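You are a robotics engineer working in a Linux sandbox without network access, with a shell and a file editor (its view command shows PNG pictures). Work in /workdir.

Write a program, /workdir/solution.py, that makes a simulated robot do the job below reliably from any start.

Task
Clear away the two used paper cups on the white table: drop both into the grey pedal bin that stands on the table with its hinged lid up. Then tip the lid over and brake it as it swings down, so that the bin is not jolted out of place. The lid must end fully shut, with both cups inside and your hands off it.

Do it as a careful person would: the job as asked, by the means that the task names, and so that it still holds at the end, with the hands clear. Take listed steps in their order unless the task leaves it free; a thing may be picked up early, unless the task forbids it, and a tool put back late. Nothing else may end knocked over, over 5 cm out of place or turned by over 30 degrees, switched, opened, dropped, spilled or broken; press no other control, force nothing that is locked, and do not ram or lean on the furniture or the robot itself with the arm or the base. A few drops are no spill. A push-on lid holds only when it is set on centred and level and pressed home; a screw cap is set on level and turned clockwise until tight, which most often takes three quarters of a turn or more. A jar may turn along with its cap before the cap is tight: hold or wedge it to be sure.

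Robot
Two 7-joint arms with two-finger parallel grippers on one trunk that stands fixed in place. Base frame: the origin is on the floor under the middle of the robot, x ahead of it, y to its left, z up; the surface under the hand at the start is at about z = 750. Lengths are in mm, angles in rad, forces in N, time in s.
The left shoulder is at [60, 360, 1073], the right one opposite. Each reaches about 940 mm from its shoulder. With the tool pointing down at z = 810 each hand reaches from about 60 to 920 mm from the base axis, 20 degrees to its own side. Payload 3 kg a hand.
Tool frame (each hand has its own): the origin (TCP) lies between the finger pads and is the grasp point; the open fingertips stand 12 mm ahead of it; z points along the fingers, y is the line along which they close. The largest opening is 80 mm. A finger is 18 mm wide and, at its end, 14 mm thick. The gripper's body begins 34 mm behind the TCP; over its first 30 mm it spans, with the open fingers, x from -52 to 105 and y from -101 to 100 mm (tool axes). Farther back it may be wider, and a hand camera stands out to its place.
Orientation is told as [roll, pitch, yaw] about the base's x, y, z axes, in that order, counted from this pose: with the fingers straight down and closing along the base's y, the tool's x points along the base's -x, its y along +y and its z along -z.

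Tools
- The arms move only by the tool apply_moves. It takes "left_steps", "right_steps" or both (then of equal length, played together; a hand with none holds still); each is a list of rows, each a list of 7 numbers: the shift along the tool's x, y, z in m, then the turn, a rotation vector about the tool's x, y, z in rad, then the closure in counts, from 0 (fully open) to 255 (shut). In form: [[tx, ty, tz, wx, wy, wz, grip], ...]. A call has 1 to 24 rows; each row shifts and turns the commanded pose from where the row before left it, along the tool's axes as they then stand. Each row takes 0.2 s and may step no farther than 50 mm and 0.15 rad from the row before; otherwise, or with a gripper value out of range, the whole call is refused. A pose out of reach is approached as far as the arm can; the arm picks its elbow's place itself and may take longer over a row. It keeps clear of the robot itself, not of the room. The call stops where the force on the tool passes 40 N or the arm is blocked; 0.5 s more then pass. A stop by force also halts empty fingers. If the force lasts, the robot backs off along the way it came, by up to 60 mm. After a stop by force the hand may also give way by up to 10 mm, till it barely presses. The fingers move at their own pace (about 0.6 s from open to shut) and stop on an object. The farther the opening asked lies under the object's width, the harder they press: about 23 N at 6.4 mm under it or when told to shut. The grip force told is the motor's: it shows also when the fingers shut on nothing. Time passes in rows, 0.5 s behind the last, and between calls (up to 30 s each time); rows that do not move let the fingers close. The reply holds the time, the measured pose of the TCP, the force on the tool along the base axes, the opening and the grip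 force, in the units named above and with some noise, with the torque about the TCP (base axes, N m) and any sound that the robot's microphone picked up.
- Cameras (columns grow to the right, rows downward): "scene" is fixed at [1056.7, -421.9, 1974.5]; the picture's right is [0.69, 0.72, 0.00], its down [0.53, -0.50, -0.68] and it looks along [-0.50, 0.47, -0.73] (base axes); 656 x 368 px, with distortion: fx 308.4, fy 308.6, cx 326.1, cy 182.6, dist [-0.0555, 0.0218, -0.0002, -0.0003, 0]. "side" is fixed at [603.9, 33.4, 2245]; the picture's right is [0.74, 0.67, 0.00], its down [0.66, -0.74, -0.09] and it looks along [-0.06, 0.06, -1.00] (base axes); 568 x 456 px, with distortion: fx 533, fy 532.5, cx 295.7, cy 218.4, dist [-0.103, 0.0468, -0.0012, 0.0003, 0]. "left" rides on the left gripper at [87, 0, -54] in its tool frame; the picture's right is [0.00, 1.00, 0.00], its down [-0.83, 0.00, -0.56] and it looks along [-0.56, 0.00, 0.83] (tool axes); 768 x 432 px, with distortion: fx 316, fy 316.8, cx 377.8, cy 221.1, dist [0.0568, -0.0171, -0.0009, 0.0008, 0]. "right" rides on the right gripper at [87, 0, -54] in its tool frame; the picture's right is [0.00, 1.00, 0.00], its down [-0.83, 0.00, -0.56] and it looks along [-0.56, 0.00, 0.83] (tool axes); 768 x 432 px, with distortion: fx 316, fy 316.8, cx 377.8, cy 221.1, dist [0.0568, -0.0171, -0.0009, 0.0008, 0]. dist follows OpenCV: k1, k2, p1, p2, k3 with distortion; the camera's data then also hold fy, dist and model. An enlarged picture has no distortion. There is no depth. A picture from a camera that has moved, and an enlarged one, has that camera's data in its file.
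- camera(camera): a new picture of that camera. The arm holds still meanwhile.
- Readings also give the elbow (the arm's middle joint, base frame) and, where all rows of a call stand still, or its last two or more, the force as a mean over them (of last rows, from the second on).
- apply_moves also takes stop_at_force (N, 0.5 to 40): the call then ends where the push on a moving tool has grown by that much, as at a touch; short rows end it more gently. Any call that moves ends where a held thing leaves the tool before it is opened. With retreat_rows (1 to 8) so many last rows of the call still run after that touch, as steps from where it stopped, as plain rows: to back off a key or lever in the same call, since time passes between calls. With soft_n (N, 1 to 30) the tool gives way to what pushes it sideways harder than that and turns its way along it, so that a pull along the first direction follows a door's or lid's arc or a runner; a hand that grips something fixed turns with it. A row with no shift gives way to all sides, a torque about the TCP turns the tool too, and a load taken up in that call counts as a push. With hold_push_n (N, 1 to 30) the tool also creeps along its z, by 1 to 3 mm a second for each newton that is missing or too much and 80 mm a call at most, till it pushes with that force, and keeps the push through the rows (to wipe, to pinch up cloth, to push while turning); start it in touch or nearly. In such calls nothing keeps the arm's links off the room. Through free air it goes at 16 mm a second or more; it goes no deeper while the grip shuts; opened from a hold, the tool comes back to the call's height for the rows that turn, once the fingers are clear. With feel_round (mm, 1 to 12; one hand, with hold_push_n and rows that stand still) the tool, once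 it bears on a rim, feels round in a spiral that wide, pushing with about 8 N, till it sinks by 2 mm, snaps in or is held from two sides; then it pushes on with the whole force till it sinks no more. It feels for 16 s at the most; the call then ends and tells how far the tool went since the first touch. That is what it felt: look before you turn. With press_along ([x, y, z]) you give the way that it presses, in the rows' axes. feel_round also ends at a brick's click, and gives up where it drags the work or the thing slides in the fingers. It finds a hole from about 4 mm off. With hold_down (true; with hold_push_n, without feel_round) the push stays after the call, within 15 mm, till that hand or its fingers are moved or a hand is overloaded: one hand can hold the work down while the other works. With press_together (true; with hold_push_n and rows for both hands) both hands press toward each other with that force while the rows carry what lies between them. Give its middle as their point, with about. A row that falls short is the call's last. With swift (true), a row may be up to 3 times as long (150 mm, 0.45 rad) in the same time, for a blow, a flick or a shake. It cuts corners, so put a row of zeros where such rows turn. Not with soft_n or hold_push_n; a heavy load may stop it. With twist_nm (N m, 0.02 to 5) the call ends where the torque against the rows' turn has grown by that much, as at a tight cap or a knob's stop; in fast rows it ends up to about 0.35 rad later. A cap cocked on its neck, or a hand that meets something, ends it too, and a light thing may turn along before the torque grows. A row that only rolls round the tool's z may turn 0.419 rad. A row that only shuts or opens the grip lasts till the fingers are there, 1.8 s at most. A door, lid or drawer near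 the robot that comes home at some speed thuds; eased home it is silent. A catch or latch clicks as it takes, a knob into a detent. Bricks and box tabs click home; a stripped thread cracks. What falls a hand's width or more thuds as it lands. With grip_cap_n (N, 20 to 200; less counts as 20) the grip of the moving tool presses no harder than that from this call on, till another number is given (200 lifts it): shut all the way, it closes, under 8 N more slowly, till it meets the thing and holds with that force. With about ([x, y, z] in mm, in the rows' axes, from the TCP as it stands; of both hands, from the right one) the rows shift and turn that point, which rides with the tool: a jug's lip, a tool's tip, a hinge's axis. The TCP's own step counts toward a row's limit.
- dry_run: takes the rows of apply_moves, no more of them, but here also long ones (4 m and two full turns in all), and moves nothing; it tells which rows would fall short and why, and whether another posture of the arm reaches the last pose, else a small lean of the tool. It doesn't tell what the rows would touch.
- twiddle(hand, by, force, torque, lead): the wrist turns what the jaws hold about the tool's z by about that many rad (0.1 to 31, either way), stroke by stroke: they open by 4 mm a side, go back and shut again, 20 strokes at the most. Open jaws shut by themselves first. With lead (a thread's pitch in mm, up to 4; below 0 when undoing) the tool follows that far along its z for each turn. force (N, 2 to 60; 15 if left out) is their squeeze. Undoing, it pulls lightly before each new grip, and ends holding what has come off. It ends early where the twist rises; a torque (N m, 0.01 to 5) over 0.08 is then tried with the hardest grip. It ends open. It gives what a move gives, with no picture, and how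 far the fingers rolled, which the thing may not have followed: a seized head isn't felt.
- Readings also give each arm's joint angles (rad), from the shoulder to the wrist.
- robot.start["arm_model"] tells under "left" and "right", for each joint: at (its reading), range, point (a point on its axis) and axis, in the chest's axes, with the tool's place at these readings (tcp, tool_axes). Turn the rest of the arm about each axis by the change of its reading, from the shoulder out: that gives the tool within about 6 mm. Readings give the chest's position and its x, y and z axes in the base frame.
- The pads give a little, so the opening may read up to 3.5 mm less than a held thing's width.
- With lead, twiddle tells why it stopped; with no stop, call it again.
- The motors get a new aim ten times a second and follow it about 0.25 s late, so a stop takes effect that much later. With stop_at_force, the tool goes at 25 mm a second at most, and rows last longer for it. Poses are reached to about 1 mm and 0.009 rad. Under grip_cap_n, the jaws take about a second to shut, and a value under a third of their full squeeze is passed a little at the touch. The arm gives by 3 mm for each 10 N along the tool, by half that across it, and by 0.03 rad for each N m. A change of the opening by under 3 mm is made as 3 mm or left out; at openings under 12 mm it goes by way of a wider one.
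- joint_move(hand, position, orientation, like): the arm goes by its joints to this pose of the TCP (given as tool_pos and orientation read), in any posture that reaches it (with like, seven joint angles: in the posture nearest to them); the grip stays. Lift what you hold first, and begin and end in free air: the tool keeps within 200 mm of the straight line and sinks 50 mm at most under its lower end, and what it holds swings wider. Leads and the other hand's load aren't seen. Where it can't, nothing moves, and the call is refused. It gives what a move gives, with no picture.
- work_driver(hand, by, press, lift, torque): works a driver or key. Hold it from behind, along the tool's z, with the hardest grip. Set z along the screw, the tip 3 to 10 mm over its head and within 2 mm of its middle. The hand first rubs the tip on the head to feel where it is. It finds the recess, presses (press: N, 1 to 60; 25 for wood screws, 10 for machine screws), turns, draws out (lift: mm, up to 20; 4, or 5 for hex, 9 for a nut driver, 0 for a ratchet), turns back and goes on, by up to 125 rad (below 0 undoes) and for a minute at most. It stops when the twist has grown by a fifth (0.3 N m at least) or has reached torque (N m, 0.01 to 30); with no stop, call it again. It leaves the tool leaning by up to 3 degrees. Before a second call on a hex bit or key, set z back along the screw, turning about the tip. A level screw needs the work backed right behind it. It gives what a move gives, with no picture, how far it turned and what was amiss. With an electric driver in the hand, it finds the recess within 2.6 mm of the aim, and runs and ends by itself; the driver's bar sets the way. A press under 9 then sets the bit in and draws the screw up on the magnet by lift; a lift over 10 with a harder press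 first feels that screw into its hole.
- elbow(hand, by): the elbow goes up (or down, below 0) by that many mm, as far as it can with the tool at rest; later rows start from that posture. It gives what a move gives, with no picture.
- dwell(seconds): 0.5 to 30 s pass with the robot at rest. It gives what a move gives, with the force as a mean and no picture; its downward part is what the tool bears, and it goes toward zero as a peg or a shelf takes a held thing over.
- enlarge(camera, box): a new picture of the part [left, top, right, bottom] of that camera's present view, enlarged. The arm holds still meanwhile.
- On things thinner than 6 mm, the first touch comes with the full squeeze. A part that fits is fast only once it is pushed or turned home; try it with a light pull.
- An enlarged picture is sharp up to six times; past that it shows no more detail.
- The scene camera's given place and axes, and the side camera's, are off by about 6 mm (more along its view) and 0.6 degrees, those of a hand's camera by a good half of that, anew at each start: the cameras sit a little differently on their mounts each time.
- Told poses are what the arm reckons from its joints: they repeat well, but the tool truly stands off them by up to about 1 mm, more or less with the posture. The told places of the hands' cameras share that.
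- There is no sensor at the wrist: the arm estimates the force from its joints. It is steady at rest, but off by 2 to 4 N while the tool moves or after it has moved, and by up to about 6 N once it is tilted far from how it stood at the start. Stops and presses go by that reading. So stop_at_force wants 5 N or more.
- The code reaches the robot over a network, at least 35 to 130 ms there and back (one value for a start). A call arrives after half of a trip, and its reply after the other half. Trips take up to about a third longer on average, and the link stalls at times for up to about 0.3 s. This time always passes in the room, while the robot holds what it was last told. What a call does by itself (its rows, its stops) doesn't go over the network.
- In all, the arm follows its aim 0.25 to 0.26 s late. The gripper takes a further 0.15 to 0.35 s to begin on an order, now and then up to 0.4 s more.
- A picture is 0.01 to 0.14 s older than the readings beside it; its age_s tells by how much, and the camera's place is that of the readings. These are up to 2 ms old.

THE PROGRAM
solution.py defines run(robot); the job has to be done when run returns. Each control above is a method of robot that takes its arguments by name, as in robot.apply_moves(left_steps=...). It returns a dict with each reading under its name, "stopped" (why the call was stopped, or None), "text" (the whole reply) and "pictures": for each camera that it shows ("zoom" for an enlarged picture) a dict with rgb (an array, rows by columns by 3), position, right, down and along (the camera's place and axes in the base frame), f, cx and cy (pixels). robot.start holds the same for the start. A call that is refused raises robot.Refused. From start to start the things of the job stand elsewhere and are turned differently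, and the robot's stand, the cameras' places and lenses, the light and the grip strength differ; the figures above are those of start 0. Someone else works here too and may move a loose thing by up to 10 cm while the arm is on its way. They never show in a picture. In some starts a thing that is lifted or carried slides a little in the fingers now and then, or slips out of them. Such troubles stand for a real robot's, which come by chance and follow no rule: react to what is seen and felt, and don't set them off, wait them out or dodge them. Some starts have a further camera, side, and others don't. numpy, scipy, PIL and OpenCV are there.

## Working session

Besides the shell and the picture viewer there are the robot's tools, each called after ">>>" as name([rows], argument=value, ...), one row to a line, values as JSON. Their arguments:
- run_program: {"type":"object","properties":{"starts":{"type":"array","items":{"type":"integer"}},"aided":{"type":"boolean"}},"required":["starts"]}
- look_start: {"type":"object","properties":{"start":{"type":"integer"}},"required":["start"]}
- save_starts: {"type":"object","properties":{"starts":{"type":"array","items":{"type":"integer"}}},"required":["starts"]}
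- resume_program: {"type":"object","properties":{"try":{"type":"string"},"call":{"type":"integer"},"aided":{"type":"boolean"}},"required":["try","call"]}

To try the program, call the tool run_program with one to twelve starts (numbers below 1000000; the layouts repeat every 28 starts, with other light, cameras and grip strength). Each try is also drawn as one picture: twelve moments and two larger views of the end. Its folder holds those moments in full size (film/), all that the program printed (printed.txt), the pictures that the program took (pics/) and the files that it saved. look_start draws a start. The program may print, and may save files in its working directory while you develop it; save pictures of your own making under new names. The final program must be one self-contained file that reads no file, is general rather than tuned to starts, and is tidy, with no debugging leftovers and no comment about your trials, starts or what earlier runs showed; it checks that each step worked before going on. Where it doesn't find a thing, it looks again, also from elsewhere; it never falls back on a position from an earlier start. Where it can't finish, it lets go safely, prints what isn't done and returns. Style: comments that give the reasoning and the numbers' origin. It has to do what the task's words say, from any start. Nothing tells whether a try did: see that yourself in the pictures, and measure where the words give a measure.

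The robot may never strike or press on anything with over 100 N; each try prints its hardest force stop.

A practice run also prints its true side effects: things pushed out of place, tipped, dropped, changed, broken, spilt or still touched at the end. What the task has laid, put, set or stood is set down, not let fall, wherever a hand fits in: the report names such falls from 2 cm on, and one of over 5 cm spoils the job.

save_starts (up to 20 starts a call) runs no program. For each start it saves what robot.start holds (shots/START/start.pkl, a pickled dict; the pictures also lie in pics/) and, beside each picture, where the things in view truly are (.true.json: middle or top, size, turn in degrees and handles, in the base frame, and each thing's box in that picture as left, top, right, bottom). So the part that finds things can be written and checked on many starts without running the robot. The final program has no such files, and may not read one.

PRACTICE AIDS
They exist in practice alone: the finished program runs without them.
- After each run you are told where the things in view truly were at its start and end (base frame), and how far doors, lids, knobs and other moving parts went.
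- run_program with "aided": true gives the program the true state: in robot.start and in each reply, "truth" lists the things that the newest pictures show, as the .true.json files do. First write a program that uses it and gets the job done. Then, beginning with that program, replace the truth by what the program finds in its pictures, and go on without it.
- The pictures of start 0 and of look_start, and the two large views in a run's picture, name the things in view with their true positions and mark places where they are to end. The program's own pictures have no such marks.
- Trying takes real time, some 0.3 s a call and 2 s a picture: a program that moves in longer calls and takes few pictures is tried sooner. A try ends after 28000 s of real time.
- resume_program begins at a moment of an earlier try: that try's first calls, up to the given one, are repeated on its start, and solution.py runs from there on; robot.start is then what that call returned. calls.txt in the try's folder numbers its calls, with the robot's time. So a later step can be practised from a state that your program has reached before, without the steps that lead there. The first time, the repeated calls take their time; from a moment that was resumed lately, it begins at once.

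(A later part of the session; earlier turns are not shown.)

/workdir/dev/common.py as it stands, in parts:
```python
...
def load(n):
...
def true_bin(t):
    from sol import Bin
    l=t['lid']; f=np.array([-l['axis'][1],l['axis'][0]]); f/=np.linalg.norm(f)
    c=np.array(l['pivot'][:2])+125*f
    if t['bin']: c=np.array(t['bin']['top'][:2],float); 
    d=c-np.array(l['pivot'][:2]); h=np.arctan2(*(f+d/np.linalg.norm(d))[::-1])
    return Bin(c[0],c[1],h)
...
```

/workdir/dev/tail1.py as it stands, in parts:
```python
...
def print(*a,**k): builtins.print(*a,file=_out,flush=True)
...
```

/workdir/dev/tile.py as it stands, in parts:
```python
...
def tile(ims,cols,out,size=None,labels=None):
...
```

```bash
cd /workdir; cat src/b_plan.py
```

```text
# ---------------------------------------------------------------------------- the room

class Room:
    """What the arms have to keep clear of."""

    # The robot's own frame, measured in the scene pictures: mast, head and the arms' feet.
    FRAME = np.array([[-165, 0, z, 45] for z in range(800, 1500, 70)] + [[-120, 0, 1560, 125]]
                     + [[x, y, z, 90] for y in (-360, 360)
                        for x, z in ((-10, 780), (60, 800), (60, 900), (60, 1000))], float)
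    # Other things on the table are kept on a grid that covers all that the arms can reach.
    CELL, CORNER, CELLS = 15.0, np.array([150.0, -1350.0, TABLE_Z]), (64, 180, 24)

    def __init__(self, start):
        self.arms = {hand: Arm(start, hand) for hand in HANDS}
        self.joints = {}
        self.bin = None
        self.cups = []
        self.clutter = np.full(self.CELLS, 500.0)  # distance to the nearest other thing

    def clutter_distance(self, points):
        cells = (points - self.CORNER) / self.CELL
        inside = np.clip(np.nan_to_num(cells), 0, np.array(self.CELLS) - 1)
        near = ndimage.map_coordinates(self.clutter, inside.reshape(-1, 3).T, order=1)
        return np.hypot(near.reshape(points.shape[:-1]), self.CELL * norm(cells - inside))

    def clearance(self, hand, q, gap=FULL_GAP, load=None, touching=None, lid=None):
        """The least room around the arm in each posture (NaN counts as none).

        load: the middle of a held cup, in the tool frame. touching: the cup or bin that the
        fingers are meant to reach. lid: the lid's angle, where it is not as last seen.
        """
        arm, other = self.arms[hand], self.arms[HANDS[hand == "left"]]
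        centres, radii = arm.spheres(q, gap), arm.radii.copy()
        links = arm.link_count
        if touching is not None:
            centres, radii = centres[..., :-4, :], radii[:-4]
        if load is not None:
            position, tool = arm.pose(q)
            centres = np.concatenate([centres, (position + tool @ load)[..., None, :]], -2)
            radii = np.append(radii, 52.0)  # half the cup's diagonal
        # The links get 15 mm more: joint_move meets a posture only to about 0.05 rad.
        radii[:links] += 15
        room = np.minimum(centres[..., 2] - TABLE_Z, self.clutter_distance(centres))
        if self.bin is not None:
            room = np.minimum(room, self.bin.body_distance(centres))
            room = np.minimum(room, self.bin.lid_distance(
                centres, self.bin.lid if lid is None else lid))
        for cup in self.cups:
            if cup is not touching:
                room = np.minimum(room, norm(centres - cup.middle) - 52.0)
        least = (room - radii).min(-1)

        # Against the robot itself the larger spheres are enough, with 25 mm to spare, so that
        # it never finds a reason to choose a way of its own.
        large = np.flatnonzero(radii > 30)[2:]
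        rest = np.vstack([self.FRAME, np.c_[other.spheres(self.joints[other.hand], FULL_GAP),
                                            other.radii][other.radii > 30]])
        moving = centres[..., large, :]
        apart = np.sqrt(np.abs(dot(moving, moving)[..., None] - 2 * moving @ rest[:, :3].T
                               + dot(rest[:, :3], rest[:, :3]))) - rest[:, 3]
        apart[..., 0, len(self.FRAME) - 8:len(self.FRAME)] = np.inf  # upper arm on its own foot
        least = np.minimum(least, (apart.min(-1) - radii[large]).min(-1) - 10)
        far = large[large >= links]
        folded = norm(centres[..., far, None, :] - centres[..., None, :5, :]) - radii[:5]
        least = np.minimum(least, (folded.min(-1) - radii[far]).min(-1) - 10)
        return np.nan_to_num(least, nan=-1000.0)

    def route(self, hand, goal, gap, load=None, allowed=None):
        """Postures to pass on a clear way from the present one to the goal, or None.

        The shortest way through random postures is checked leg by leg; legs that fail are
        struck out and the search is repeated.
        """
        arm, start = self.arms[hand], self.joints[hand]
        ends = np.array([start, goal])
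        at_ends = self.clearance(hand, ends, gap, load)

        def clear(q):
            # 40 mm in the open; less only next to an end that has less itself.
            wanted = (at_ends - 3 + 50 * norm(q[:, None] - ends)).min(-1).clip(None, 40)
            good = self.clearance(hand, q, gap, load) >= wanted
            return good if allowed is None else good & allowed(*arm.pose(q))

        def leg(a, b):
            return np.linspace(a, b, 2 + int(norm(b - a) / 0.04))

        if clear(leg(start, goal)).all():
            return [goal]
        rng = np.random.default_rng(0)
        for count in (500, 2500):
            q = start + times(rng.uniform(-0.2, 1.2, count).clip(0, 1), goal - start)
            q += times(rng.uniform(0.05, 0.8, count), rng.normal(size=(count, 7)))
            q = q[arm.slack(q) > 0.12]
            q = np.vstack([ends, q[clear(q)][:500]])
            # Legs count by their square, so that short ones, likelier to be clear, come first.
            cost = norm(q[:, None] - q) ** 2 + 0.2
            checked = set()
            for _ in range(250):
                before = dijkstra(cost, indices=1, return_predecessors=True)[1]
                way = [0]
                while way[-1] > 1 or len(way) == 1:
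                    way.append(before[way[-1]])
                if way[-1] < 0:
                    break
                blocked = False
                for a, b in set(zip(way, way[1:])) - checked:
                    checked.add((a, b))
                    if not clear(leg(q[a], q[b])).all():
                        cost[a, b] = cost[b, a] = 0  # no leg
                        blocked = True
                if not blocked:
                    way, short = list(q[way]), [start]
                    while len(way) > 1:
                        skip = next(i for i in range(len(way) - 1, 0, -1)
                                    if i == 1 or clear(leg(way[0], way[i])).all())
                        way = way[skip:]
                        short.append(way[0])
                    return short[1:]
        return None


# ---------------------------------------------------------------------------- planning

@dataclass
class Plan:
    """Poses for the tool to pass in straight rows, and the posture to begin them in."""
    hand: str
    posture: np.ndarray
    positions: np.ndarray
    tools: np.ndarray
    gaps: np.ndarray
    cost: float
    choice: int  # which of the offered ways this is


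def best_plans(room, hand, positions, tools, gaps, costs, clearance, least_room, ample_room=45.0):
    """Ranks ways (steps, ways, ...) of moving the tool, each with the postures it allows."""
    arm = room.arms[hand]
    ends = [set(arm.postures(positions[i], tools[i], 24)[1]) for i in (len(positions) // 2, -1)]
    ways = np.array(sorted(ends[0] & ends[1]), int)
    q, index = arm.postures(positions[0, ways], tools[0, ways])
    way = ways[index]

    def posture_cost(q):
        # Away from the limits, and with the upper arm and forearm little twisted.
        return 6 * np.maximum(0.4 - arm.slack(q), 0) + 0.06 * (q[..., 2] ** 2 + q[..., 4] ** 2)

    fixed = costs[way] + 0.12 * norm(q - room.joints[hand])
    order = np.argsort(fixed + posture_cost(q))
    plans = []
    for batch in np.split(order, range(400, len(order), 400))[:30]:
        if len(plans) >= 40 and fixed[batch[0]] + posture_cost(q[batch[0]]) > min(
                p.cost for p in plans) - 0.3:
            break
        batch = batch[clearance(q[batch], 0, way[batch]) > least_room]
        if not len(batch):
            continue
        path = arm.follow(q[batch], positions[:, way[batch]], tools[:, way[batch]])
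        free = clearance(path, slice(None), way[batch]).min(0)
        jump = np.abs(np.diff(path, axis=0)).max((0, 2))
        cost = (fixed[batch] + posture_cost(path).max(0) + 2 * jump
                + 2 * np.maximum(ample_room - free, 0) / (ample_room - least_room))
        good = (free > least_room) & (arm.slack(path).min(0) > 0.1) & (jump < 0.45)
        plans += [Plan(hand, q[i], positions[:, way[i]], tools[:, way[i]], gaps[:, way[i]], c,
                       way[i]) for i, c in zip(batch[good], cost[good])]
    return sorted(plans, key=lambda plan: plan.cost)


def cup_grips(cup):
    """Ways to hold a cup: positions, tool axes, the gap to come with, and costs."""
    if cup.stance == "upright":
        # The rim is only 8 mm narrower than the open jaws, so the wall is pinched instead,
        # 22 mm deep. With 50 mm of gap the inner finger goes down the cup's middle. A hand
        # that leans outward reaches farther; the light cup then tips into line with the jaws.
        heading, lean, sway, flip = grid(around(24), np.radians([0, 7, 20, 30, 38]),
                                         np.radians([0, -14, 14]), (1, -1))
        out, across = level(heading), level(heading + np.pi / 2)
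        down = -times(np.cos(lean), UP) - times(np.sin(lean), out)
        pointing = times(np.cos(sway), down) + times(np.sin(sway), across)
        depth = 22 - 20 * np.abs(sway)
        positions = (cup.middle + times(CUP_HEIGHT / 2 - depth, UP)
                     + times(CUP_RIM_RADIUS - 1 - depth * np.tan(CUP_TAPER), out))
        closing = times(flip, np.cross(down, across))
        costs = 3 * np.abs(lean - CUP_TAPER) + 2 * np.abs(sway)
        return positions, tool_axes(pointing, closing), 50.0, costs
    if cup.stance == "upturned":
        # Its foot is narrow enough to be taken between the jaws.
        heading, sway = grid(around(24), np.radians([0, -15, 15, -30, 30]))
        closing, point, roll = level(heading), cup.middle + 26 * UP, 0 * sway
    else:
        # Round its middle, as low as the palm allows.
        heading, sway, roll = grid(cup.heading + np.array([-0.5, 0.5]) * np.pi,
                                   np.radians([0, -15, 15, -30, 30]), np.radians([0, -15, 15]))
        closing, point = level(heading), cup.middle + 5 * UP
    pointing = -UP + times(np.tan(sway), np.cross(closing, UP)) + times(np.tan(roll), closing)
    return (np.tile(point, (len(sway), 1)), tool_axes(pointing, closing), FULL_GAP,
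            2 * np.abs(sway) + 4 * np.abs(roll))


def plan_picks(room, hand, cup):
    """From 110 mm back along the fingers, where the hand's camera sees the cup, to the grip."""
    positions, tools, gap, costs = cup_grips(cup)
    back = np.linspace(110, 0, 5)
    positions = positions - back[:, None, None] * tools[..., 2]

    def clearance(path, *_):
        # The fingers have to miss everything but this cup and the table under it.
        tips = room.arms[hand].spheres(path, gap)[..., -4:, :]
        beside = np.minimum(room.clutter_distance(tips), room.bin.body_distance(tips)).min(-1)
        return np.minimum(room.clearance(hand, path, gap, touching=cup), beside + 5)

    return best_plans(room, hand, positions, np.broadcast_to(tools, (len(back), *tools.shape)),
                      np.full(positions.shape[:2], gap), costs, clearance, 10.0)


def plan_drops(room, hand, tool, load):
    """From above the bin down to where the cup's foot is in the mouth.

    tool: the tool's axes when it took the cup; load: the cup's middle in the tool frame.
    The cup (36 mm) stays 35 mm or more from the mouth's edge.
    """
    toward = unit((room.bin.foot - room.arms[hand].shoulder) * [1, 1, 0])
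    spin, lean, near, ahead, sink = grid(around(16), np.radians([0, 15, 30, 42]), (0, 30),
                                         (0, 25), (25, -5))
    tools = turn(np.cross(toward, UP), lean) @ turn(UP, spin) @ tool
    shift = times(ahead, room.bin.front) - times(near, toward)
    shift *= np.minimum(1, 40 / np.maximum(norm(shift), 1))[:, None]
    middle = room.bin.foot * [1, 1, 0] + shift + times(BIN_TOP + CUP_HEIGHT / 2 - sink, UP)
    rise = np.linspace(sink + 50, 0, 3)
    positions = middle - tools @ load + times(rise, UP)
    costs = 1.5 * lean + 0.008 * norm(shift) + 0.6 * (sink < 0)
    return best_plans(room, hand, positions, np.broadcast_to(tools, (3, *tools.shape)),
                      np.zeros(positions.shape[:2]), costs,
                      lambda path, *_: room.clearance(hand, path, touching=room.bin), 15.0)


# The swing of the lid, step by step: coming in, going round, and drawing back.
SWING_IN, SWING_ROUND, SWING_OUT = 4, 24, 3
SWING_PLAY = 20.0  # free travel of the lid between the fingers: well over the error of sight
TAB_ROOT = np.arcsin(TAB_HALF_WIDTH / LID_RADIUS)  # where the tab's side meets the disc
TAB_SIDE = TAB_END - HINGE_BACK - LID_RADIUS * np.cos(TAB_ROOT)  # the length of that side


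def lid_edge(place):
    """The point of the lid's outline that lies this many mm from the middle of the tab's end."""
    down_side = np.abs(place) - TAB_HALF_WIDTH
    arc = TAB_ROOT + (down_side - TAB_SIDE) / LID_RADIUS
    on_disc = down_side > TAB_SIDE
    out = np.where(on_disc, HINGE_BACK + LID_RADIUS * np.cos(arc), TAB_END - down_side.clip(0))
    along = np.where(on_disc, LID_RADIUS * np.sin(arc), np.minimum(np.abs(place), TAB_HALF_WIDTH))
    return np.stack([out, np.sign(place) * along, 0 * out], -1)


def lid_hold(bin_, hold, done, back):
    """The tool's position, axes and gap, and the lid's angle, with the lid's edge in the jaws.

    hold: the place on the outline; the slant from which the hand comes, in the lid's plane;
    its lean out of that plane toward the lid's top; and which finger is the upper one.
    done: the share of the swing that lies behind. back: how far the hand is drawn back.
    """
    place, slant, lean, flip = np.moveaxis(hold, -1, 0)
    edge = lid_edge(place)
    on_disc = np.clip((np.abs(place) - TAB_HALF_WIDTH) / TAB_SIDE, 0, 1)
    # The angle at which the lid rests on the lower finger. At both ends of the swing the lid
    # floats midway between the fingers.
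    spare = SWING_PLAY / 2 / edge[..., 0]
    angle = (bin_.lid - spare) * (1 - done) - spare * done
    inward = -level(slant)
    pointing = times(np.cos(lean), inward) - times(np.sin(lean), UP)
    upper = times(np.cos(lean), UP) + times(np.sin(lean), inward)
    # The tab overhangs the bin by 23 mm. At the end the lower fingertip is 14 mm under it and
    # 9 mm off the bin (a little deeper at a corner); before that it may go in by 6 mm more.
    overlap = 14 + 3 * np.abs(np.sin(slant)) + 6 * np.clip(angle / 0.5 - 0.3, 0, 1)
    # In the nook at the tab's root the finger's sides bear first, and the palm needs the room.
    overlap -= 9 * np.clip(1 - np.abs(np.abs(place) - TAB_HALF_WIDTH - TAB_SIDE) / TAB_SIDE, 0, 1)
    rise = overlap * np.tan(np.abs(lean))
    # The upper fingertip stands over the dome, some 20 mm up, if the hand is on the disc or
    # leans over it.
    dome = np.maximum(on_disc * np.where(lean < 0, np.cos(lean) ** 4, 1), np.clip(lean / 0.5, 0, 1))
    underside = TAB_UNDERSIDE + on_disc * (LID_UNDERSIDE - TAB_UNDERSIDE)
    gaps = np.minimum((SWING_PLAY + TAB_TOP + 17 * dome - underside + rise) / np.cos(lean), FULL_GAP)
    tip = (edge + times(underside - rise * (lean > 0), UP)
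           + times(overlap + gaps * np.maximum(-np.sin(lean), 0), inward))
    tcp = tip + times(gaps / 2, upper) - times(FINGERTIP + back, pointing)
    axes = bin_.lid_axes(angle)
    return (bin_.hinge + turned(axes, tcp), axes @ tool_axes(pointing, times(flip, upper)), gaps,
            np.clip(angle + spare * (1 - done), 0, None))


def plan_swings(room, hand):
    """Ways to lead the lid down.

    The swing ends on the tab, the only part under which a finger fits once the lid is shut.
    Where the raised tab is out of reach, it begins on the disc's edge and slides round.
    """
    def holds(places, slants, leans, done):
        place, slant, lean, flip = grid(places, np.radians(slants), np.radians(leans), (1, -1))
        # On the tab a slanting hand takes the corner; on the disc it slants off the radius.
        edge = lid_edge(place)
        slant = slant + np.arctan2(edge[:, 1], edge[:, 0] - HINGE_BACK)
        place = np.where(place == 0, TAB_HALF_WIDTH * np.clip(slant / 0.7, -1, 1), place)
        hold = np.stack([place, slant, lean, flip], -1)
        positions, tools, _, angles = lid_hold(room.bin, hold, done, 0.0)
        q, index = room.arms[hand].postures(positions, tools, 24)
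        free = room.clearance(hand, q, touching=room.bin, lid=angles[index])
        return hold[np.unique(index[free > 8])]

    slants = [0, -20, 20, -40, 40, -55, 55, -68, 68, -80, 80, -90, 90]
    first = np.vstack([holds([0], slants, [0, -15, 15, -28, 28, -40], 0.0),
                       holds([-200, -150, -100, 100, 150, 200], [0, -20, 20, -35, 35],
                             [0, -15, 15, -28, 28, -40], 0.0)])
    last = holds([0], slants, [0, 15, 28, 40], 1.0)
    i, j = grid(np.arange(len(first)), np.arange(len(last)))
    first, last = first[i], last[j]
    change = np.abs(last - first)
    slide = np.maximum(np.abs(first[:, 0]) - TAB_HALF_WIDTH, 0)
    costs = (0.3 * np.abs(first[:, 1]) + 0.6 * np.abs(last[:, 1]) + 0.6 * change[:, 1]
             + 1.3 * np.abs(first[:, 2]) + 1.3 * last[:, 2] + 0.5 * (slide > 0) + 0.004 * slide)
    order = np.argsort(costs)
    order = order[((change[:, 3] == 0) & (change[:, 1] < 1.2))[order]][:500]
    if not len(order):
        return []
    first, last, costs = first[order], last[order], costs[order]

    done = np.concatenate([np.zeros(SWING_IN), np.linspace(0, 1, SWING_ROUND + 1)[1:],
                           np.ones(SWING_OUT)])[:, None]
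    back = np.concatenate([np.linspace(66, 0, SWING_IN), np.zeros(SWING_ROUND),
                           np.linspace(0, 48, SWING_OUT + 1)[1:]])[:, None]
    hold = first + times(done, last - first)
    # The tab has to be reached while the lid is still 15 degrees open.
    hold[..., 0] = first[:, 0] + np.clip(done / 0.8, 0, 1) * (last[:, 0] - first[:, 0])
    positions, tools, gaps, angles = lid_hold(room.bin, hold, done, back)

    def clearance(path, steps, ways):
        return room.clearance(hand, path, touching=room.bin, lid=angles[steps, ways])

    return best_plans(room, hand, positions, tools, gaps, costs, clearance, 8.0, 24.0)


def plan_views(room, hand, eyes, target):
    """Poses that put the hand's camera at one of these places, looking at the target."""
    index, roll = grid(np.arange(len(eyes)), around(8))
    along = unit(target - eyes[index])
    tools = (tool_axes(along, np.cross(along, [0.01, 0.0, 1.0])) @ turn(UP, roll)
             @ turn([0, 1, 0], CAMERA_PITCH))
    positions = eyes[index] - tools @ CAMERA_AT
    return best_plans(room, hand, np.stack([positions] * 2), np.stack([tools] * 2),
                      np.full((2, len(index)), FULL_GAP), 0.15 * index,
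                      lambda path, *_: room.clearance(hand, path), 35.0, 60.0)
```

```bash
cd /workdir; cat src/d_move.py; cat dev/tail1.py; cat dev/build.sh dev/common.py dev/tile.py dev/proj.py
```

```text
# ---------------------------------------------------------------------------- moving

class Hands:
    """The robot's controls, with the room's model kept up to date."""

    def __init__(self, robot, room):
        self.robot, self.room = robot, room
        self.readings = {}
        self.note(robot.start)

    def note(self, reply):
        self.readings.update(reply)
        for hand in HANDS:
            self.room.joints[hand] = np.array(self.readings[f"{hand}_joint angles"])
        return reply

    def pose(self, hand):
        tool = Rotation.from_euler("xyz", self.readings[f"{hand}_orientation"]).as_matrix()
        return np.array(self.readings[f"{hand}_tool_pos"]), tool @ TOOL_DOWN

    def gap(self, hand):
        return self.readings[f"{hand}_finger_gap"]

    def call(self, control, **arguments):
        try:
            reply = self.note(getattr(self.robot, control)(**arguments))
        except self.robot.Refused as refusal:
            raise Trouble(f"{control} was refused: {refusal}") from None
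        if reply["stopped"]:
            raise Trouble(f"{control} was stopped: {reply['stopped']}")

    def travel(self, hand, way):
        """Goes by the joints, in legs so short that the arm has no other way to choose."""
        arm, last = self.room.arms[hand], self.room.joints[hand]
        for goal in way:
            length = norm(np.diff(arm.pose(np.linspace(last, goal, 10))[0], axis=0)).sum()
            legs = 1 + int(max(norm(goal - last) / 1.2, length / 300))
            for q in np.linspace(last, goal, legs + 1)[1:]:
                position, tool = arm.pose(q)
                angles = Rotation.from_matrix(tool @ TOOL_DOWN).as_euler("xyz")
                self.call("joint_move", hand=hand, position=position.tolist(),
                          orientation=angles.tolist(), like=q.tolist())
            last = goal

    def begin(self, plans, load=None, allowed=None):
        """Goes to the first posture of the best plan to which there is a way."""
        for plan in plans[:24:3]:
            way = self.room.route(plan.hand, plan.posture, self.gap(plan.hand), load, allowed)
            if way is not None:
                self.travel(plan.hand, way)
                return plan
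        raise Trouble("no clear way for the arm")

    def rows(self, hand, positions, tools, gaps, speed):
        """Rows through the poses, at this many mm a second and at most 0.5 rad a second."""
        here, facing = self.pose(hand)
        rows = []
        for position, tool, gap in zip(positions, tools, gaps):
            shift = position - here
            rotation = Rotation.from_matrix(facing.T @ tool).as_rotvec()
            count = 1 + int(max(norm(shift) / (0.2 * speed), norm(rotation) / 0.1))
            closure = int(round(255 * (1 - gap / FULL_GAP)))
            for _ in range(count):
                rows.append([*(facing.T @ shift / count / 1000).tolist(),
                             *(rotation / count).tolist(), closure])
                facing = facing @ Rotation.from_rotvec(rotation / count).as_matrix()
            here = position
        return rows

    def lead(self, hand, positions, tools, gaps, speed, **options):
        """Leads the tool in straight lines through the poses."""
        first = 0
        while first < len(positions):
            # Each call starts from the measured pose, so that errors do not add up.
            for end in range(len(positions), first, -1):
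                rows = self.rows(hand, positions[first:end], tools[first:end], gaps[first:end],
                                 speed)
                if len(rows) <= 24:
                    break
            for i in range(0, len(rows), 24):
                self.call("apply_moves", **{f"{hand}_steps": rows[i:i + 24]}, **options)
            if norm(self.pose(hand)[0] - positions[end - 1]) > 6:
                raise Trouble("the arm fell short")
            first = end

    def grip(self, hand, gap):
        """The rows that stand still cover the gripper's delay of up to 0.75 s."""
        row = [0, 0, 0, 0, 0, 0, int(round(255 * (1 - gap / FULL_GAP)))]
        self.call("apply_moves", **{f"{hand}_steps": [row] * 4})


import pickle
import builtins
_out=open('out.txt','w')
def print(*a,**k): builtins.print(*a,file=_out,flush=True)
def run(robot):
    room=Room(robot.start); H=Hands(robot,room); T=robot.start['truth']
    l=[t for t in T if 'lid' in t['name']][0]; f=unit([-l['axis'][1],l['axis'][0],0]); c=np.array(l['pivot'])+125*f
    room.bin=Bin(c[0],c[1],np.arctan2(f[1],f[0])); room.cups=[Cup(*t['centre'][:2]) for t in T if t['name']=='paper cup']
    log=[]; note=H.note
    def note2(r):
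        extra={k:v for k,v in r.items() if not k.startswith(('left','right','chest')) and k not in('text','truth','pictures','clock','stopped')}
        if extra or r['stopped']: print('   ',r['clock'],r['stopped'],extra)
        return note(r)
    H.note=note2
    def pic(cam,tag):
        r=robot.camera(camera=cam); log.append((tag,r)); print(tag,H.readings['clock'],H.gap(cam) if cam in HANDS else '',H.readings.get(cam+'_wrist_force'),[(t['name'][:3],*map(int,t.get('centre') or t.get('top')),t.get('tilt',t.get('now'))) for t in r['truth'] if t['name'] in('paper cup','pedal bin lid','bin')])
    PARK=np.array([-0.5,-0.5,0,1.25,0,2.0,0.])
    def park(h): H.travel(h,room.route(h,PARK,80.))
    try:
        for h in HANDS: park(h)
        for cup in list(room.cups):
            opts=[]
            for h in HANDS:
                P=plan_picks(room,h,cup)
                if P:
                    p=P[0]; D=plan_drops(room,h,p.tools[-1],p.tools[-1].T@(cup.middle-p.positions[-1]))
                    if D: opts.append((p.cost+D[0].cost,h,P))
            _,h,P=min(opts)
            H.grip(h,50.); p=H.begin(P); pic(h,'pre')
            H.lead(h,p.positions[1:],p.tools[1:],p.gaps[1:],100)
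            H.grip(h,0.); pic(h,'closed')
            load=p.tools[-1].T@(cup.middle-p.positions[-1]); room.cups.remove(cup)
            H.lead(h,[p.positions[-1]+110*UP],[p.tools[-1]],[0.],100); pic(h,'lifted')
            d=H.begin(plan_drops(room,h,p.tools[-1],load),load); pic(h,'over')
            H.lead(h,d.positions[1:],d.tools[1:],d.gaps[1:],100)
            H.grip(h,50.); H.lead(h,[d.positions[0]],[d.tools[0]],[50.],100); pic(h,'dropped')
            park(h)
        P=sorted(plan_swings(room,'left')+plan_swings(room,'right'),key=lambda p:p.cost)
        H.grip(P[0].hand,80.); p=H.begin([x for x in P if x.hand==P[0].hand]); h=p.hand; pic(h,'lidpre')
        H.lead(h,p.positions[1:4],p.tools[1:4],[80.]*3,50); H.grip(h,p.gaps[3])
        for a,b,v in ((4,8,60),(8,14,80),(14,24,80),(24,28,25)):
            H.lead(h,p.positions[a:b],p.tools[a:b],p.gaps[a:b],v); pic(h,f'swing{b}')
        H.lead(h,p.positions[28:],p.tools[28:],p.gaps[28:],50); pic(h,'out'); park(h); pic(h,'end')
    except Trouble as e: print('TROUBLE',e); pic('scene','t'); pic('left','t'); pic('right','t')
    pickle.dump(log,open('log.pkl','wb'))
#!/bin/bash
cd /workdir/src; cat [a-e]_*.py > /workdir/dev/sol.py
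if [ "$1" == "final" ]; then cp /workdir/dev/sol.py /workdir/solution.py; elif [ -n "$1" ]; then cat /workdir/dev/sol.py /workdir/dev/$1 > /workdir/solution.py; fi
import pickle, json, glob, os, numpy as np, cv2
def load(n):
    s=pickle.load(open(f'/workdir/shots/{n}/start.pkl','rb'))
    T={}
    cups=[];b=None;lid=None
    for f in sorted(glob.glob(f'/workdir/shots/{n}/pics/*.true.json')):
        for t in json.load(open(f))['things']:
            if t['name']=='paper cup':
                if not any(c['centre']==t['centre'] for c in cups): cups.append(t)
            elif t['name']=='bin': b=t
            elif 'lid' in t['name']: lid=t
            else: pass
    return s,dict(cups=cups,bin=b,lid=lid)
def true_bin(t):
    from sol import Bin
    l=t['lid']; f=np.array([-l['axis'][1],l['axis'][0]]); f/=np.linalg.norm(f)
    c=np.array(l['pivot'][:2])+125*f
    if t['bin']: c=np.array(t['bin']['top'][:2],float); 
    d=c-np.array(l['pivot'][:2]); h=np.arctan2(*(f+d/np.linalg.norm(d))[::-1])
    return Bin(c[0],c[1],h)
PARK={'left':np.array([-0.5,-0.5,0,1.25,0,2.0,0.]),'right':np.array([-0.5,-0.5,0,1.25,0,2.0,0.])}
import cv2,numpy as np,sys
def tile(ims,cols,out,size=None,labels=None):
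    ims=[cv2.imread(i) if isinstance(i,str) else i for i in ims]
    if size: ims=[cv2.resize(i,(size,int(i.shape[0]*size/i.shape[1])),interpolation=cv2.INTER_AREA if size<i.shape[1] else cv2.INTER_CUBIC) for i in ims]
    H=max(i.shape[0] for i in ims);W=max(i.shape[1] for i in ims)
    ims=[np.pad(i,((0,H-i.shape[0]),(0,W-i.shape[1]),(0,0))) for i in ims]
    if labels:
        for i,l in zip(ims,labels): cv2.putText(i,str(l),(3,16),0,0.5,(0,255,255),1)
    while len(ims)%cols: ims.append(ims[0]*0)
    cv2.imwrite(out,np.vstack([np.hstack(ims[i:i+cols]) for i in range(0,len(ims),cols)]))
if __name__=='__main__':
    tile(sys.argv[3:],int(sys.argv[1]),'/workdir/dev/t.png',int(sys.argv[2]),[a.split('/')[-1] for a in sys.argv[3:]])
from kin import *
def project(c,P):
    d=np.asarray(P,float)-c['position']; z=d@c['along']; x=d@c['right']/z; y=d@c['down']/z
    k1,k2,p1,p2,_=c.get('dist',np.zeros(5)); r2=x*x+y*y; g=1+k1*r2+k2*r2*r2
    return np.stack([c['f']*(x*g+2*p1*x*y+p2*(r2+2*x*x))+c['cx'],c.get('fy',c['f'])*(y*g+p1*(r2+2*y*y)+2*p2*x*y)+c['cy']],-1)
```

```bash
cd /workdir; python3 - <<'E'
import sys; sys.path.insert(0,'dev')
from common import *
from tile import tile
ims=[];lab=[]
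for n in (0,3,5,10,21,26):
    s,t=load(n)
    for k in ('scene','side','left','right'):
        ims.append(s['pictures'][k]['rgb'][...,::-1].copy()); lab.append(f'{n} {k}')
tile(ims,4,'dev/t.png',480,lab)
for n in range(28):
    s,t=load(n); b=true_bin(t)
    print(n,int(b.x),int(b.y),int(np.degrees(b.heading)),[c['centre'][:2] for c in t['cups']], {k:np.round(p['position']).astype(int).tolist() for k,p in s['pictures'].items()})
E
```

```text
0 790 147 -56 [[394.0, -148.0], [487.0, 112.0]] {'scene': [1057, -422, 1974], 'right': [233, -105, 1575], 'left': [214, 151, 1574], 'side': [604, 33, 2245]}
1 605 -164 -176 [[273.0, -124.0], [364.0, 200.0]] {'scene': [267, -880, 1766], 'right': [174, -212, 1597], 'left': [240, 79, 1572], 'side': [668, -179, 2204]}
2 624 -6 80 [[395.0, -226.0], [357.0, 191.0]] {'scene': [952, 292, 2031], 'right': [235, -105, 1571], 'left': [487, 360, 1358], 'side': [354, 140, 2216]}
3 668 -8 -149 [[1359.0, -33.0], [861.0, -132.0]] {'scene': [466, -616, 2112], 'right': [228, -119, 1575], 'left': [216, 145, 1574], 'side': [350, 76, 2254]}
4 716 3 153 [[307.0, -86.0], [316.0, 43.0]] {'scene': [660, 751, 1897], 'right': [214, -150, 1576], 'left': [222, 134, 1574], 'side': [498, 59, 2254]}
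5 570 117 -81 [[418.0, -166.0], [253.0, 253.0]] {'scene': [972, -450, 1894], 'right': [487, -360, 1361], 'left': [206, 165, 1574], 'side': [279, -237, 2212]}
6 726 57 -53 [[438.0, -117.0], [324.0, 166.0]] {'scene': [539, -845, 1777], 'right': [235, -98, 1575], 'left': [206, 167, 1574], 'side': [493, -269, 2214]}
7 782 -114 150 [[308.0, -424.0], [318.0, 198.0]] {'scene': [979, 715, 1794], 'right': [196, -182, 1575], 'left': [486, 360, 1359], 'side': [419, 208, 2262]}
8 750 2 144 [[383.0, -436.0], [287.0, 151.0]] {'scene': [674, 705, 1797], 'right': [212, -153, 1575], 'left': [230, 111, 1574], 'side': [499, 107, 2239]}
9 798 -41 -79 [[446.0, -180.0], [452.0, 165.0]] {'scene': [385, -1100, 2039], 'right': [210, -156, 1575], 'left': [234, 99, 1574], 'side': [664, 340, 2177]}
10 321 -602 172 [[835.0, -152.0], [867.0, -580.0]] {'scene': [-353, -1039, 2201], 'right': [195, -298, 1575], 'left': [486, 360, 1359], 'side': [11, -324, 2312]}
11 545 49 -114 [[678.0, -218.0], [291.0, 31.0]] {'scene': [665, -686, 1934], 'right': [211, -155, 1575], 'left': [231, 111, 1574], 'side': [485, -39, 2217]}
12 643 348 -21 [[431.0, -18.0], [360.0, 297.0]] {'scene': [1344, -97, 1761], 'right': [487, -360, 1360], 'left': [158, 329, 1574], 'side': [745, 188, 2221]}
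13 861 12 -81 [[444.0, -226.0], [597.0, -17.0]] {'scene': [833, -742, 1941], 'right': [213, -152, 1575], 'left': [237, 89, 1574], 'side': [511, -236, 2230]}
14 795 129 -90 [[518.0, 73.0], [350.0, 299.0]] {'scene': [1084, -673, 1770], 'right': [486, -360, 1361], 'left': [202, 171, 1574], 'side': [599, -295, 2221]}
15 843 58 52 [[911.0, -233.0], [662.0, -59.0]] {'scene': [885, -786, 1832], 'right': [215, -148, 1575], 'left': [211, 155, 1574], 'side': [638, -302, 2183]}
16 698 -56 173 [[986.0, 339.0], [809.0, -292.0]] {'scene': [85, -571, 1827], 'right': [210, -159, 1575], 'left': [238, 88, 1574], 'side': [659, 150, 2246]}
17 917 -507 62 [[667.0, -1023.0], [504.0, -722.0]] {'scene': [854, 408, 2124], 'right': [189, -305, 1601], 'left': [487, 361, 1359], 'side': [273, -49, 2337]}
18 845 -25 102 [[415.0, -429.0], [293.0, 87.0]] {'scene': [969, 455, 1962], 'right': [209, -159, 1575], 'left': [222, 131, 1574], 'side': [709, -398, 2250]}
19 677 -58 84 [[353.0, -211.0], [405.0, 175.0]] {'scene': [740, 604, 1955], 'right': [217, -143, 1576], 'left': [234, 100, 1574], 'side': [719, -235, 2169]}
20 782 -76 54 [[411.0, -265.0], [301.0, 213.0]] {'scene': [1071, 1072, 1916], 'right': [197, -181, 1575], 'left': [238, 90, 1573], 'side': [673, -344, 2234]}
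21 869 438 -42 [[441.0, 193.0], [473.0, 509.0]] {'scene': [1107, -385, 2068], 'right': [486, -360, 1360], 'left': [193, 300, 1574], 'side': [711, 44, 2310]}
22 736 -54 -102 [[614.0, -271.0], [280.0, 98.0]] {'scene': [853, -638, 2004], 'right': [192, -188, 1575], 'left': [228, 117, 1574], 'side': [412, -302, 2244]}
23 661 35 90 [[489.0, -219.0], [290.0, 40.0]] {'scene': [548, 722, 1862], 'right': [226, -122, 1576], 'left': [229, 113, 1573], 'side': [706, -162, 2174]}
24 654 139 -42 [[340.0, -199.0], [335.0, 378.0]] {'scene': [888, -768, 2175], 'right': [238, -87, 1575], 'left': [201, 175, 1574], 'side': [666, 39, 2199]}
25 725 94 -171 [[438.0, -176.0], [510.0, 187.0]] {'scene': [269, -745, 1851], 'right': [238, -86, 1575], 'left': [222, 136, 1573], 'side': [477, -285, 2188]}
26 657 -93 106 [[438.0, -5.0], [273.0, 201.0]] {'scene': [810, 811, 1770], 'right': [227, -123, 1575], 'left': [216, 145, 1573], 'side': [382, 266, 2245]}
27 710 -25 143 [[423.0, -371.0], [374.0, -157.0]] {'scene': [637, 589, 1885], 'right': [187, -194, 1575], 'left': [237, 92, 1574], 'side': [342, 76, 2192]}
```

View /workdir/dev/t.png

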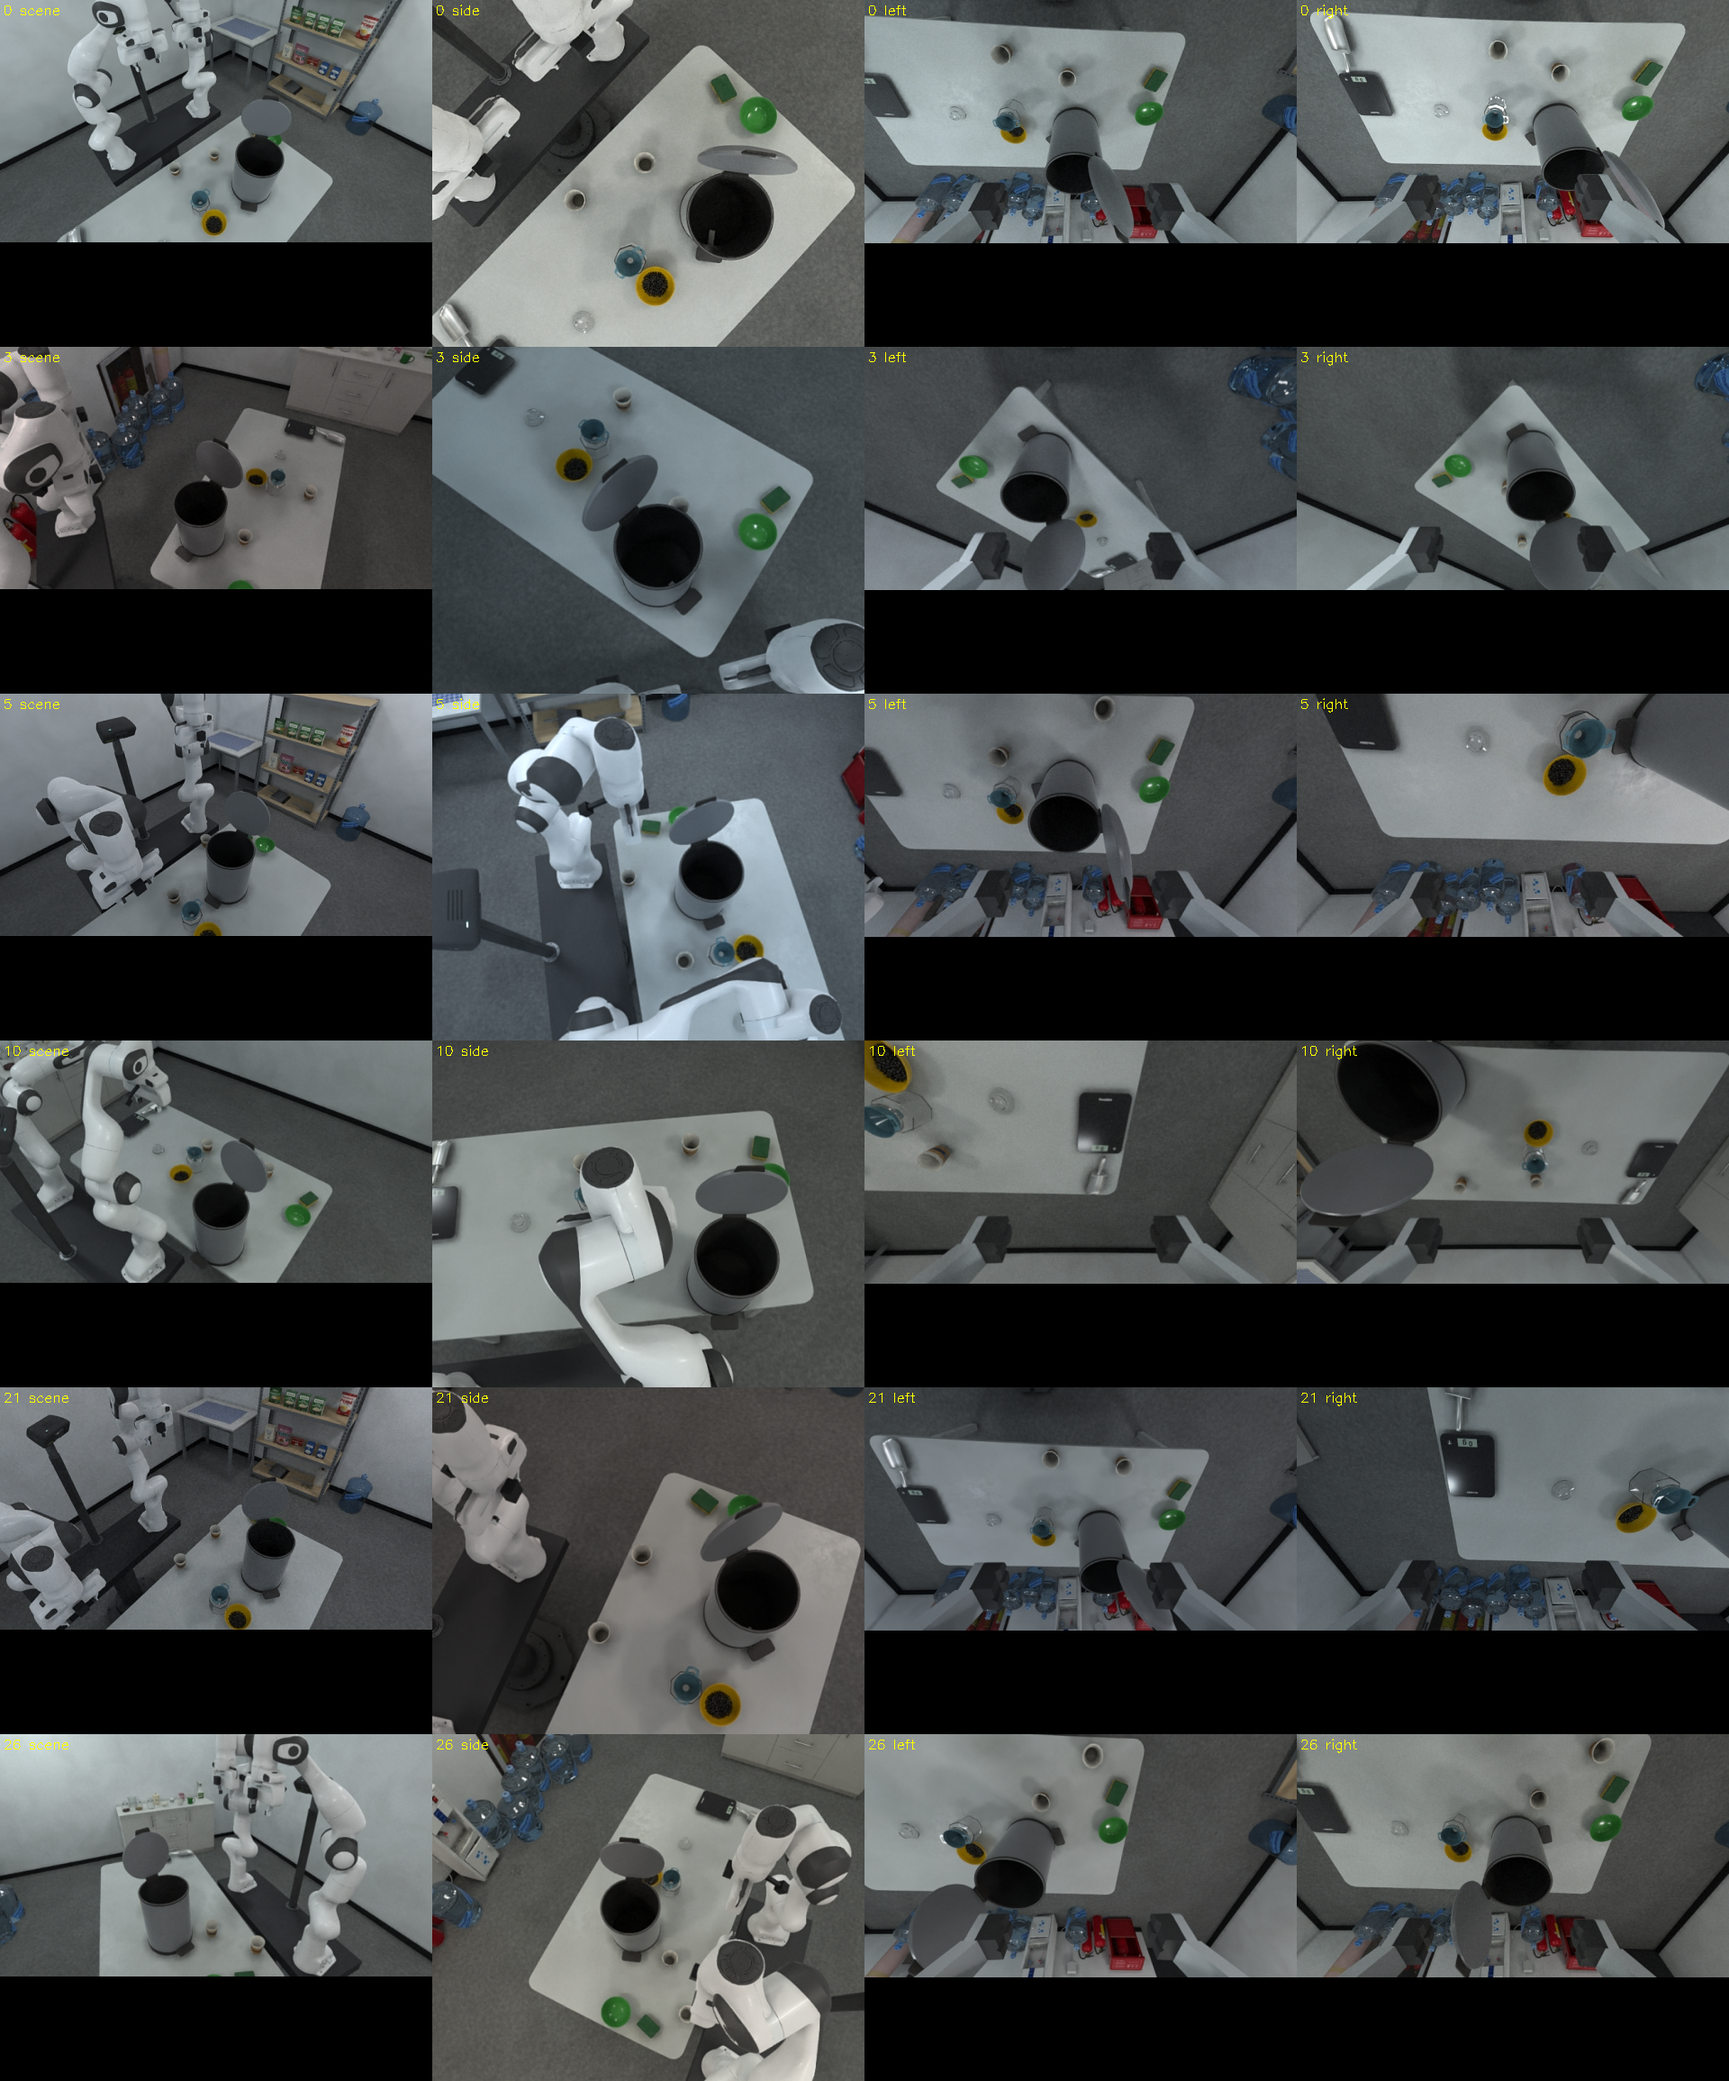

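```bash
cd /workdir; ls runs runs/003*/ runs/004*/ runs/003*/pics runs/004*/pics; python3 - <<'E'
import sys,pickle; sys.path.insert(0,'dev')
from tile import tile
ims=[];lab=[]
for r in ('003','004'):
    L=pickle.load(open(f'runs/{r}_start0/log.pkl','rb'))
    for i,e in enumerate(L):
        rep=e[1] if isinstance(e,(tuple,list)) else e
        for k,p in rep['pictures'].items():
            ims.append(p['rgb'][...,::-1].copy()); lab.append(f'{r} {i} {e[0] if isinstance(e,(tuple,list)) else ""} {k}')
print(len(ims))
tile(ims,3,'dev/t.png',640,lab)
E
```

```text
runs:
003_start0
004_start0
005_start2
006_start2
007_start1
007_start10
007_start13
007_start16
007_start25
007_start7
008_start16

runs/003_start0/:
calls.txt
film
film.png
log.pkl
pics
printed.txt
solution.py

runs/003_start0/pics:
000_left.json
000_left.png
000_right.json
000_right.png
000_scene.json
000_scene.png
000_side.json
000_side.png
001_zoom.json
001_zoom.png
002_zoom.json
002_zoom.png
003_zoom.json
003_zoom.png
008_left.json
008_left.png
010_left.json
010_left.png
013_right.json
013_right.png

runs/004_start0/:
calls.txt
film
film.png
log.pkl
pics
printed.txt
solution.py

runs/004_start0/pics:
000_left.json
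000_left.png
000_right.json
000_right.png
000_scene.json
000_scene.png
000_side.json
000_side.png
001_scene.json
001_scene.png
002_zoom.json
002_zoom.png
003_side.json
003_side.png
004_zoom.json
004_zoom.png
005_left.json
005_left.png
008_left.json
008_left.png
009_zoom.json
009_zoom.png
010_left.json
010_left.png
011_zoom.json
011_zoom.png
013_left.json
013_left.png
014_zoom.json
014_zoom.png
016_left.json
016_left.png
017_zoom.json
017_zoom.png
018_left.json
018_left.png
019_zoom.json
019_zoom.png
020_left.json
020_left.png
021_zoom.json
021_zoom.png
024_left.json
024_left.png
025_zoom.json
025_zoom.png
026_left.json
026_left.png
027_zoom.json
027_zoom.png
028_left.json
028_left.png
029_zoom.json
029_zoom.png
29
```

View /workdir/dev/t.png

```text
read_image /workdir/dev/t.png failed: ret.returncode=1, ret.stderr=b'convert: the picture is 1920x5130 pixels; each side may be at most 4096\n'
```

```bash
cd /workdir; python3 dev/tile.py 3 640 runs/003_start0/pics/00[123]_zoom.png runs/003_start0/pics/0{08,10}_left.png runs/003_start0/pics/013_right.png runs/004_start0/pics/00{2,4,9}_zoom.png runs/004_start0/pics/0{08,10}_left.png runs/004_start0/pics/011_zoom.png
```

```text
(no output)
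```

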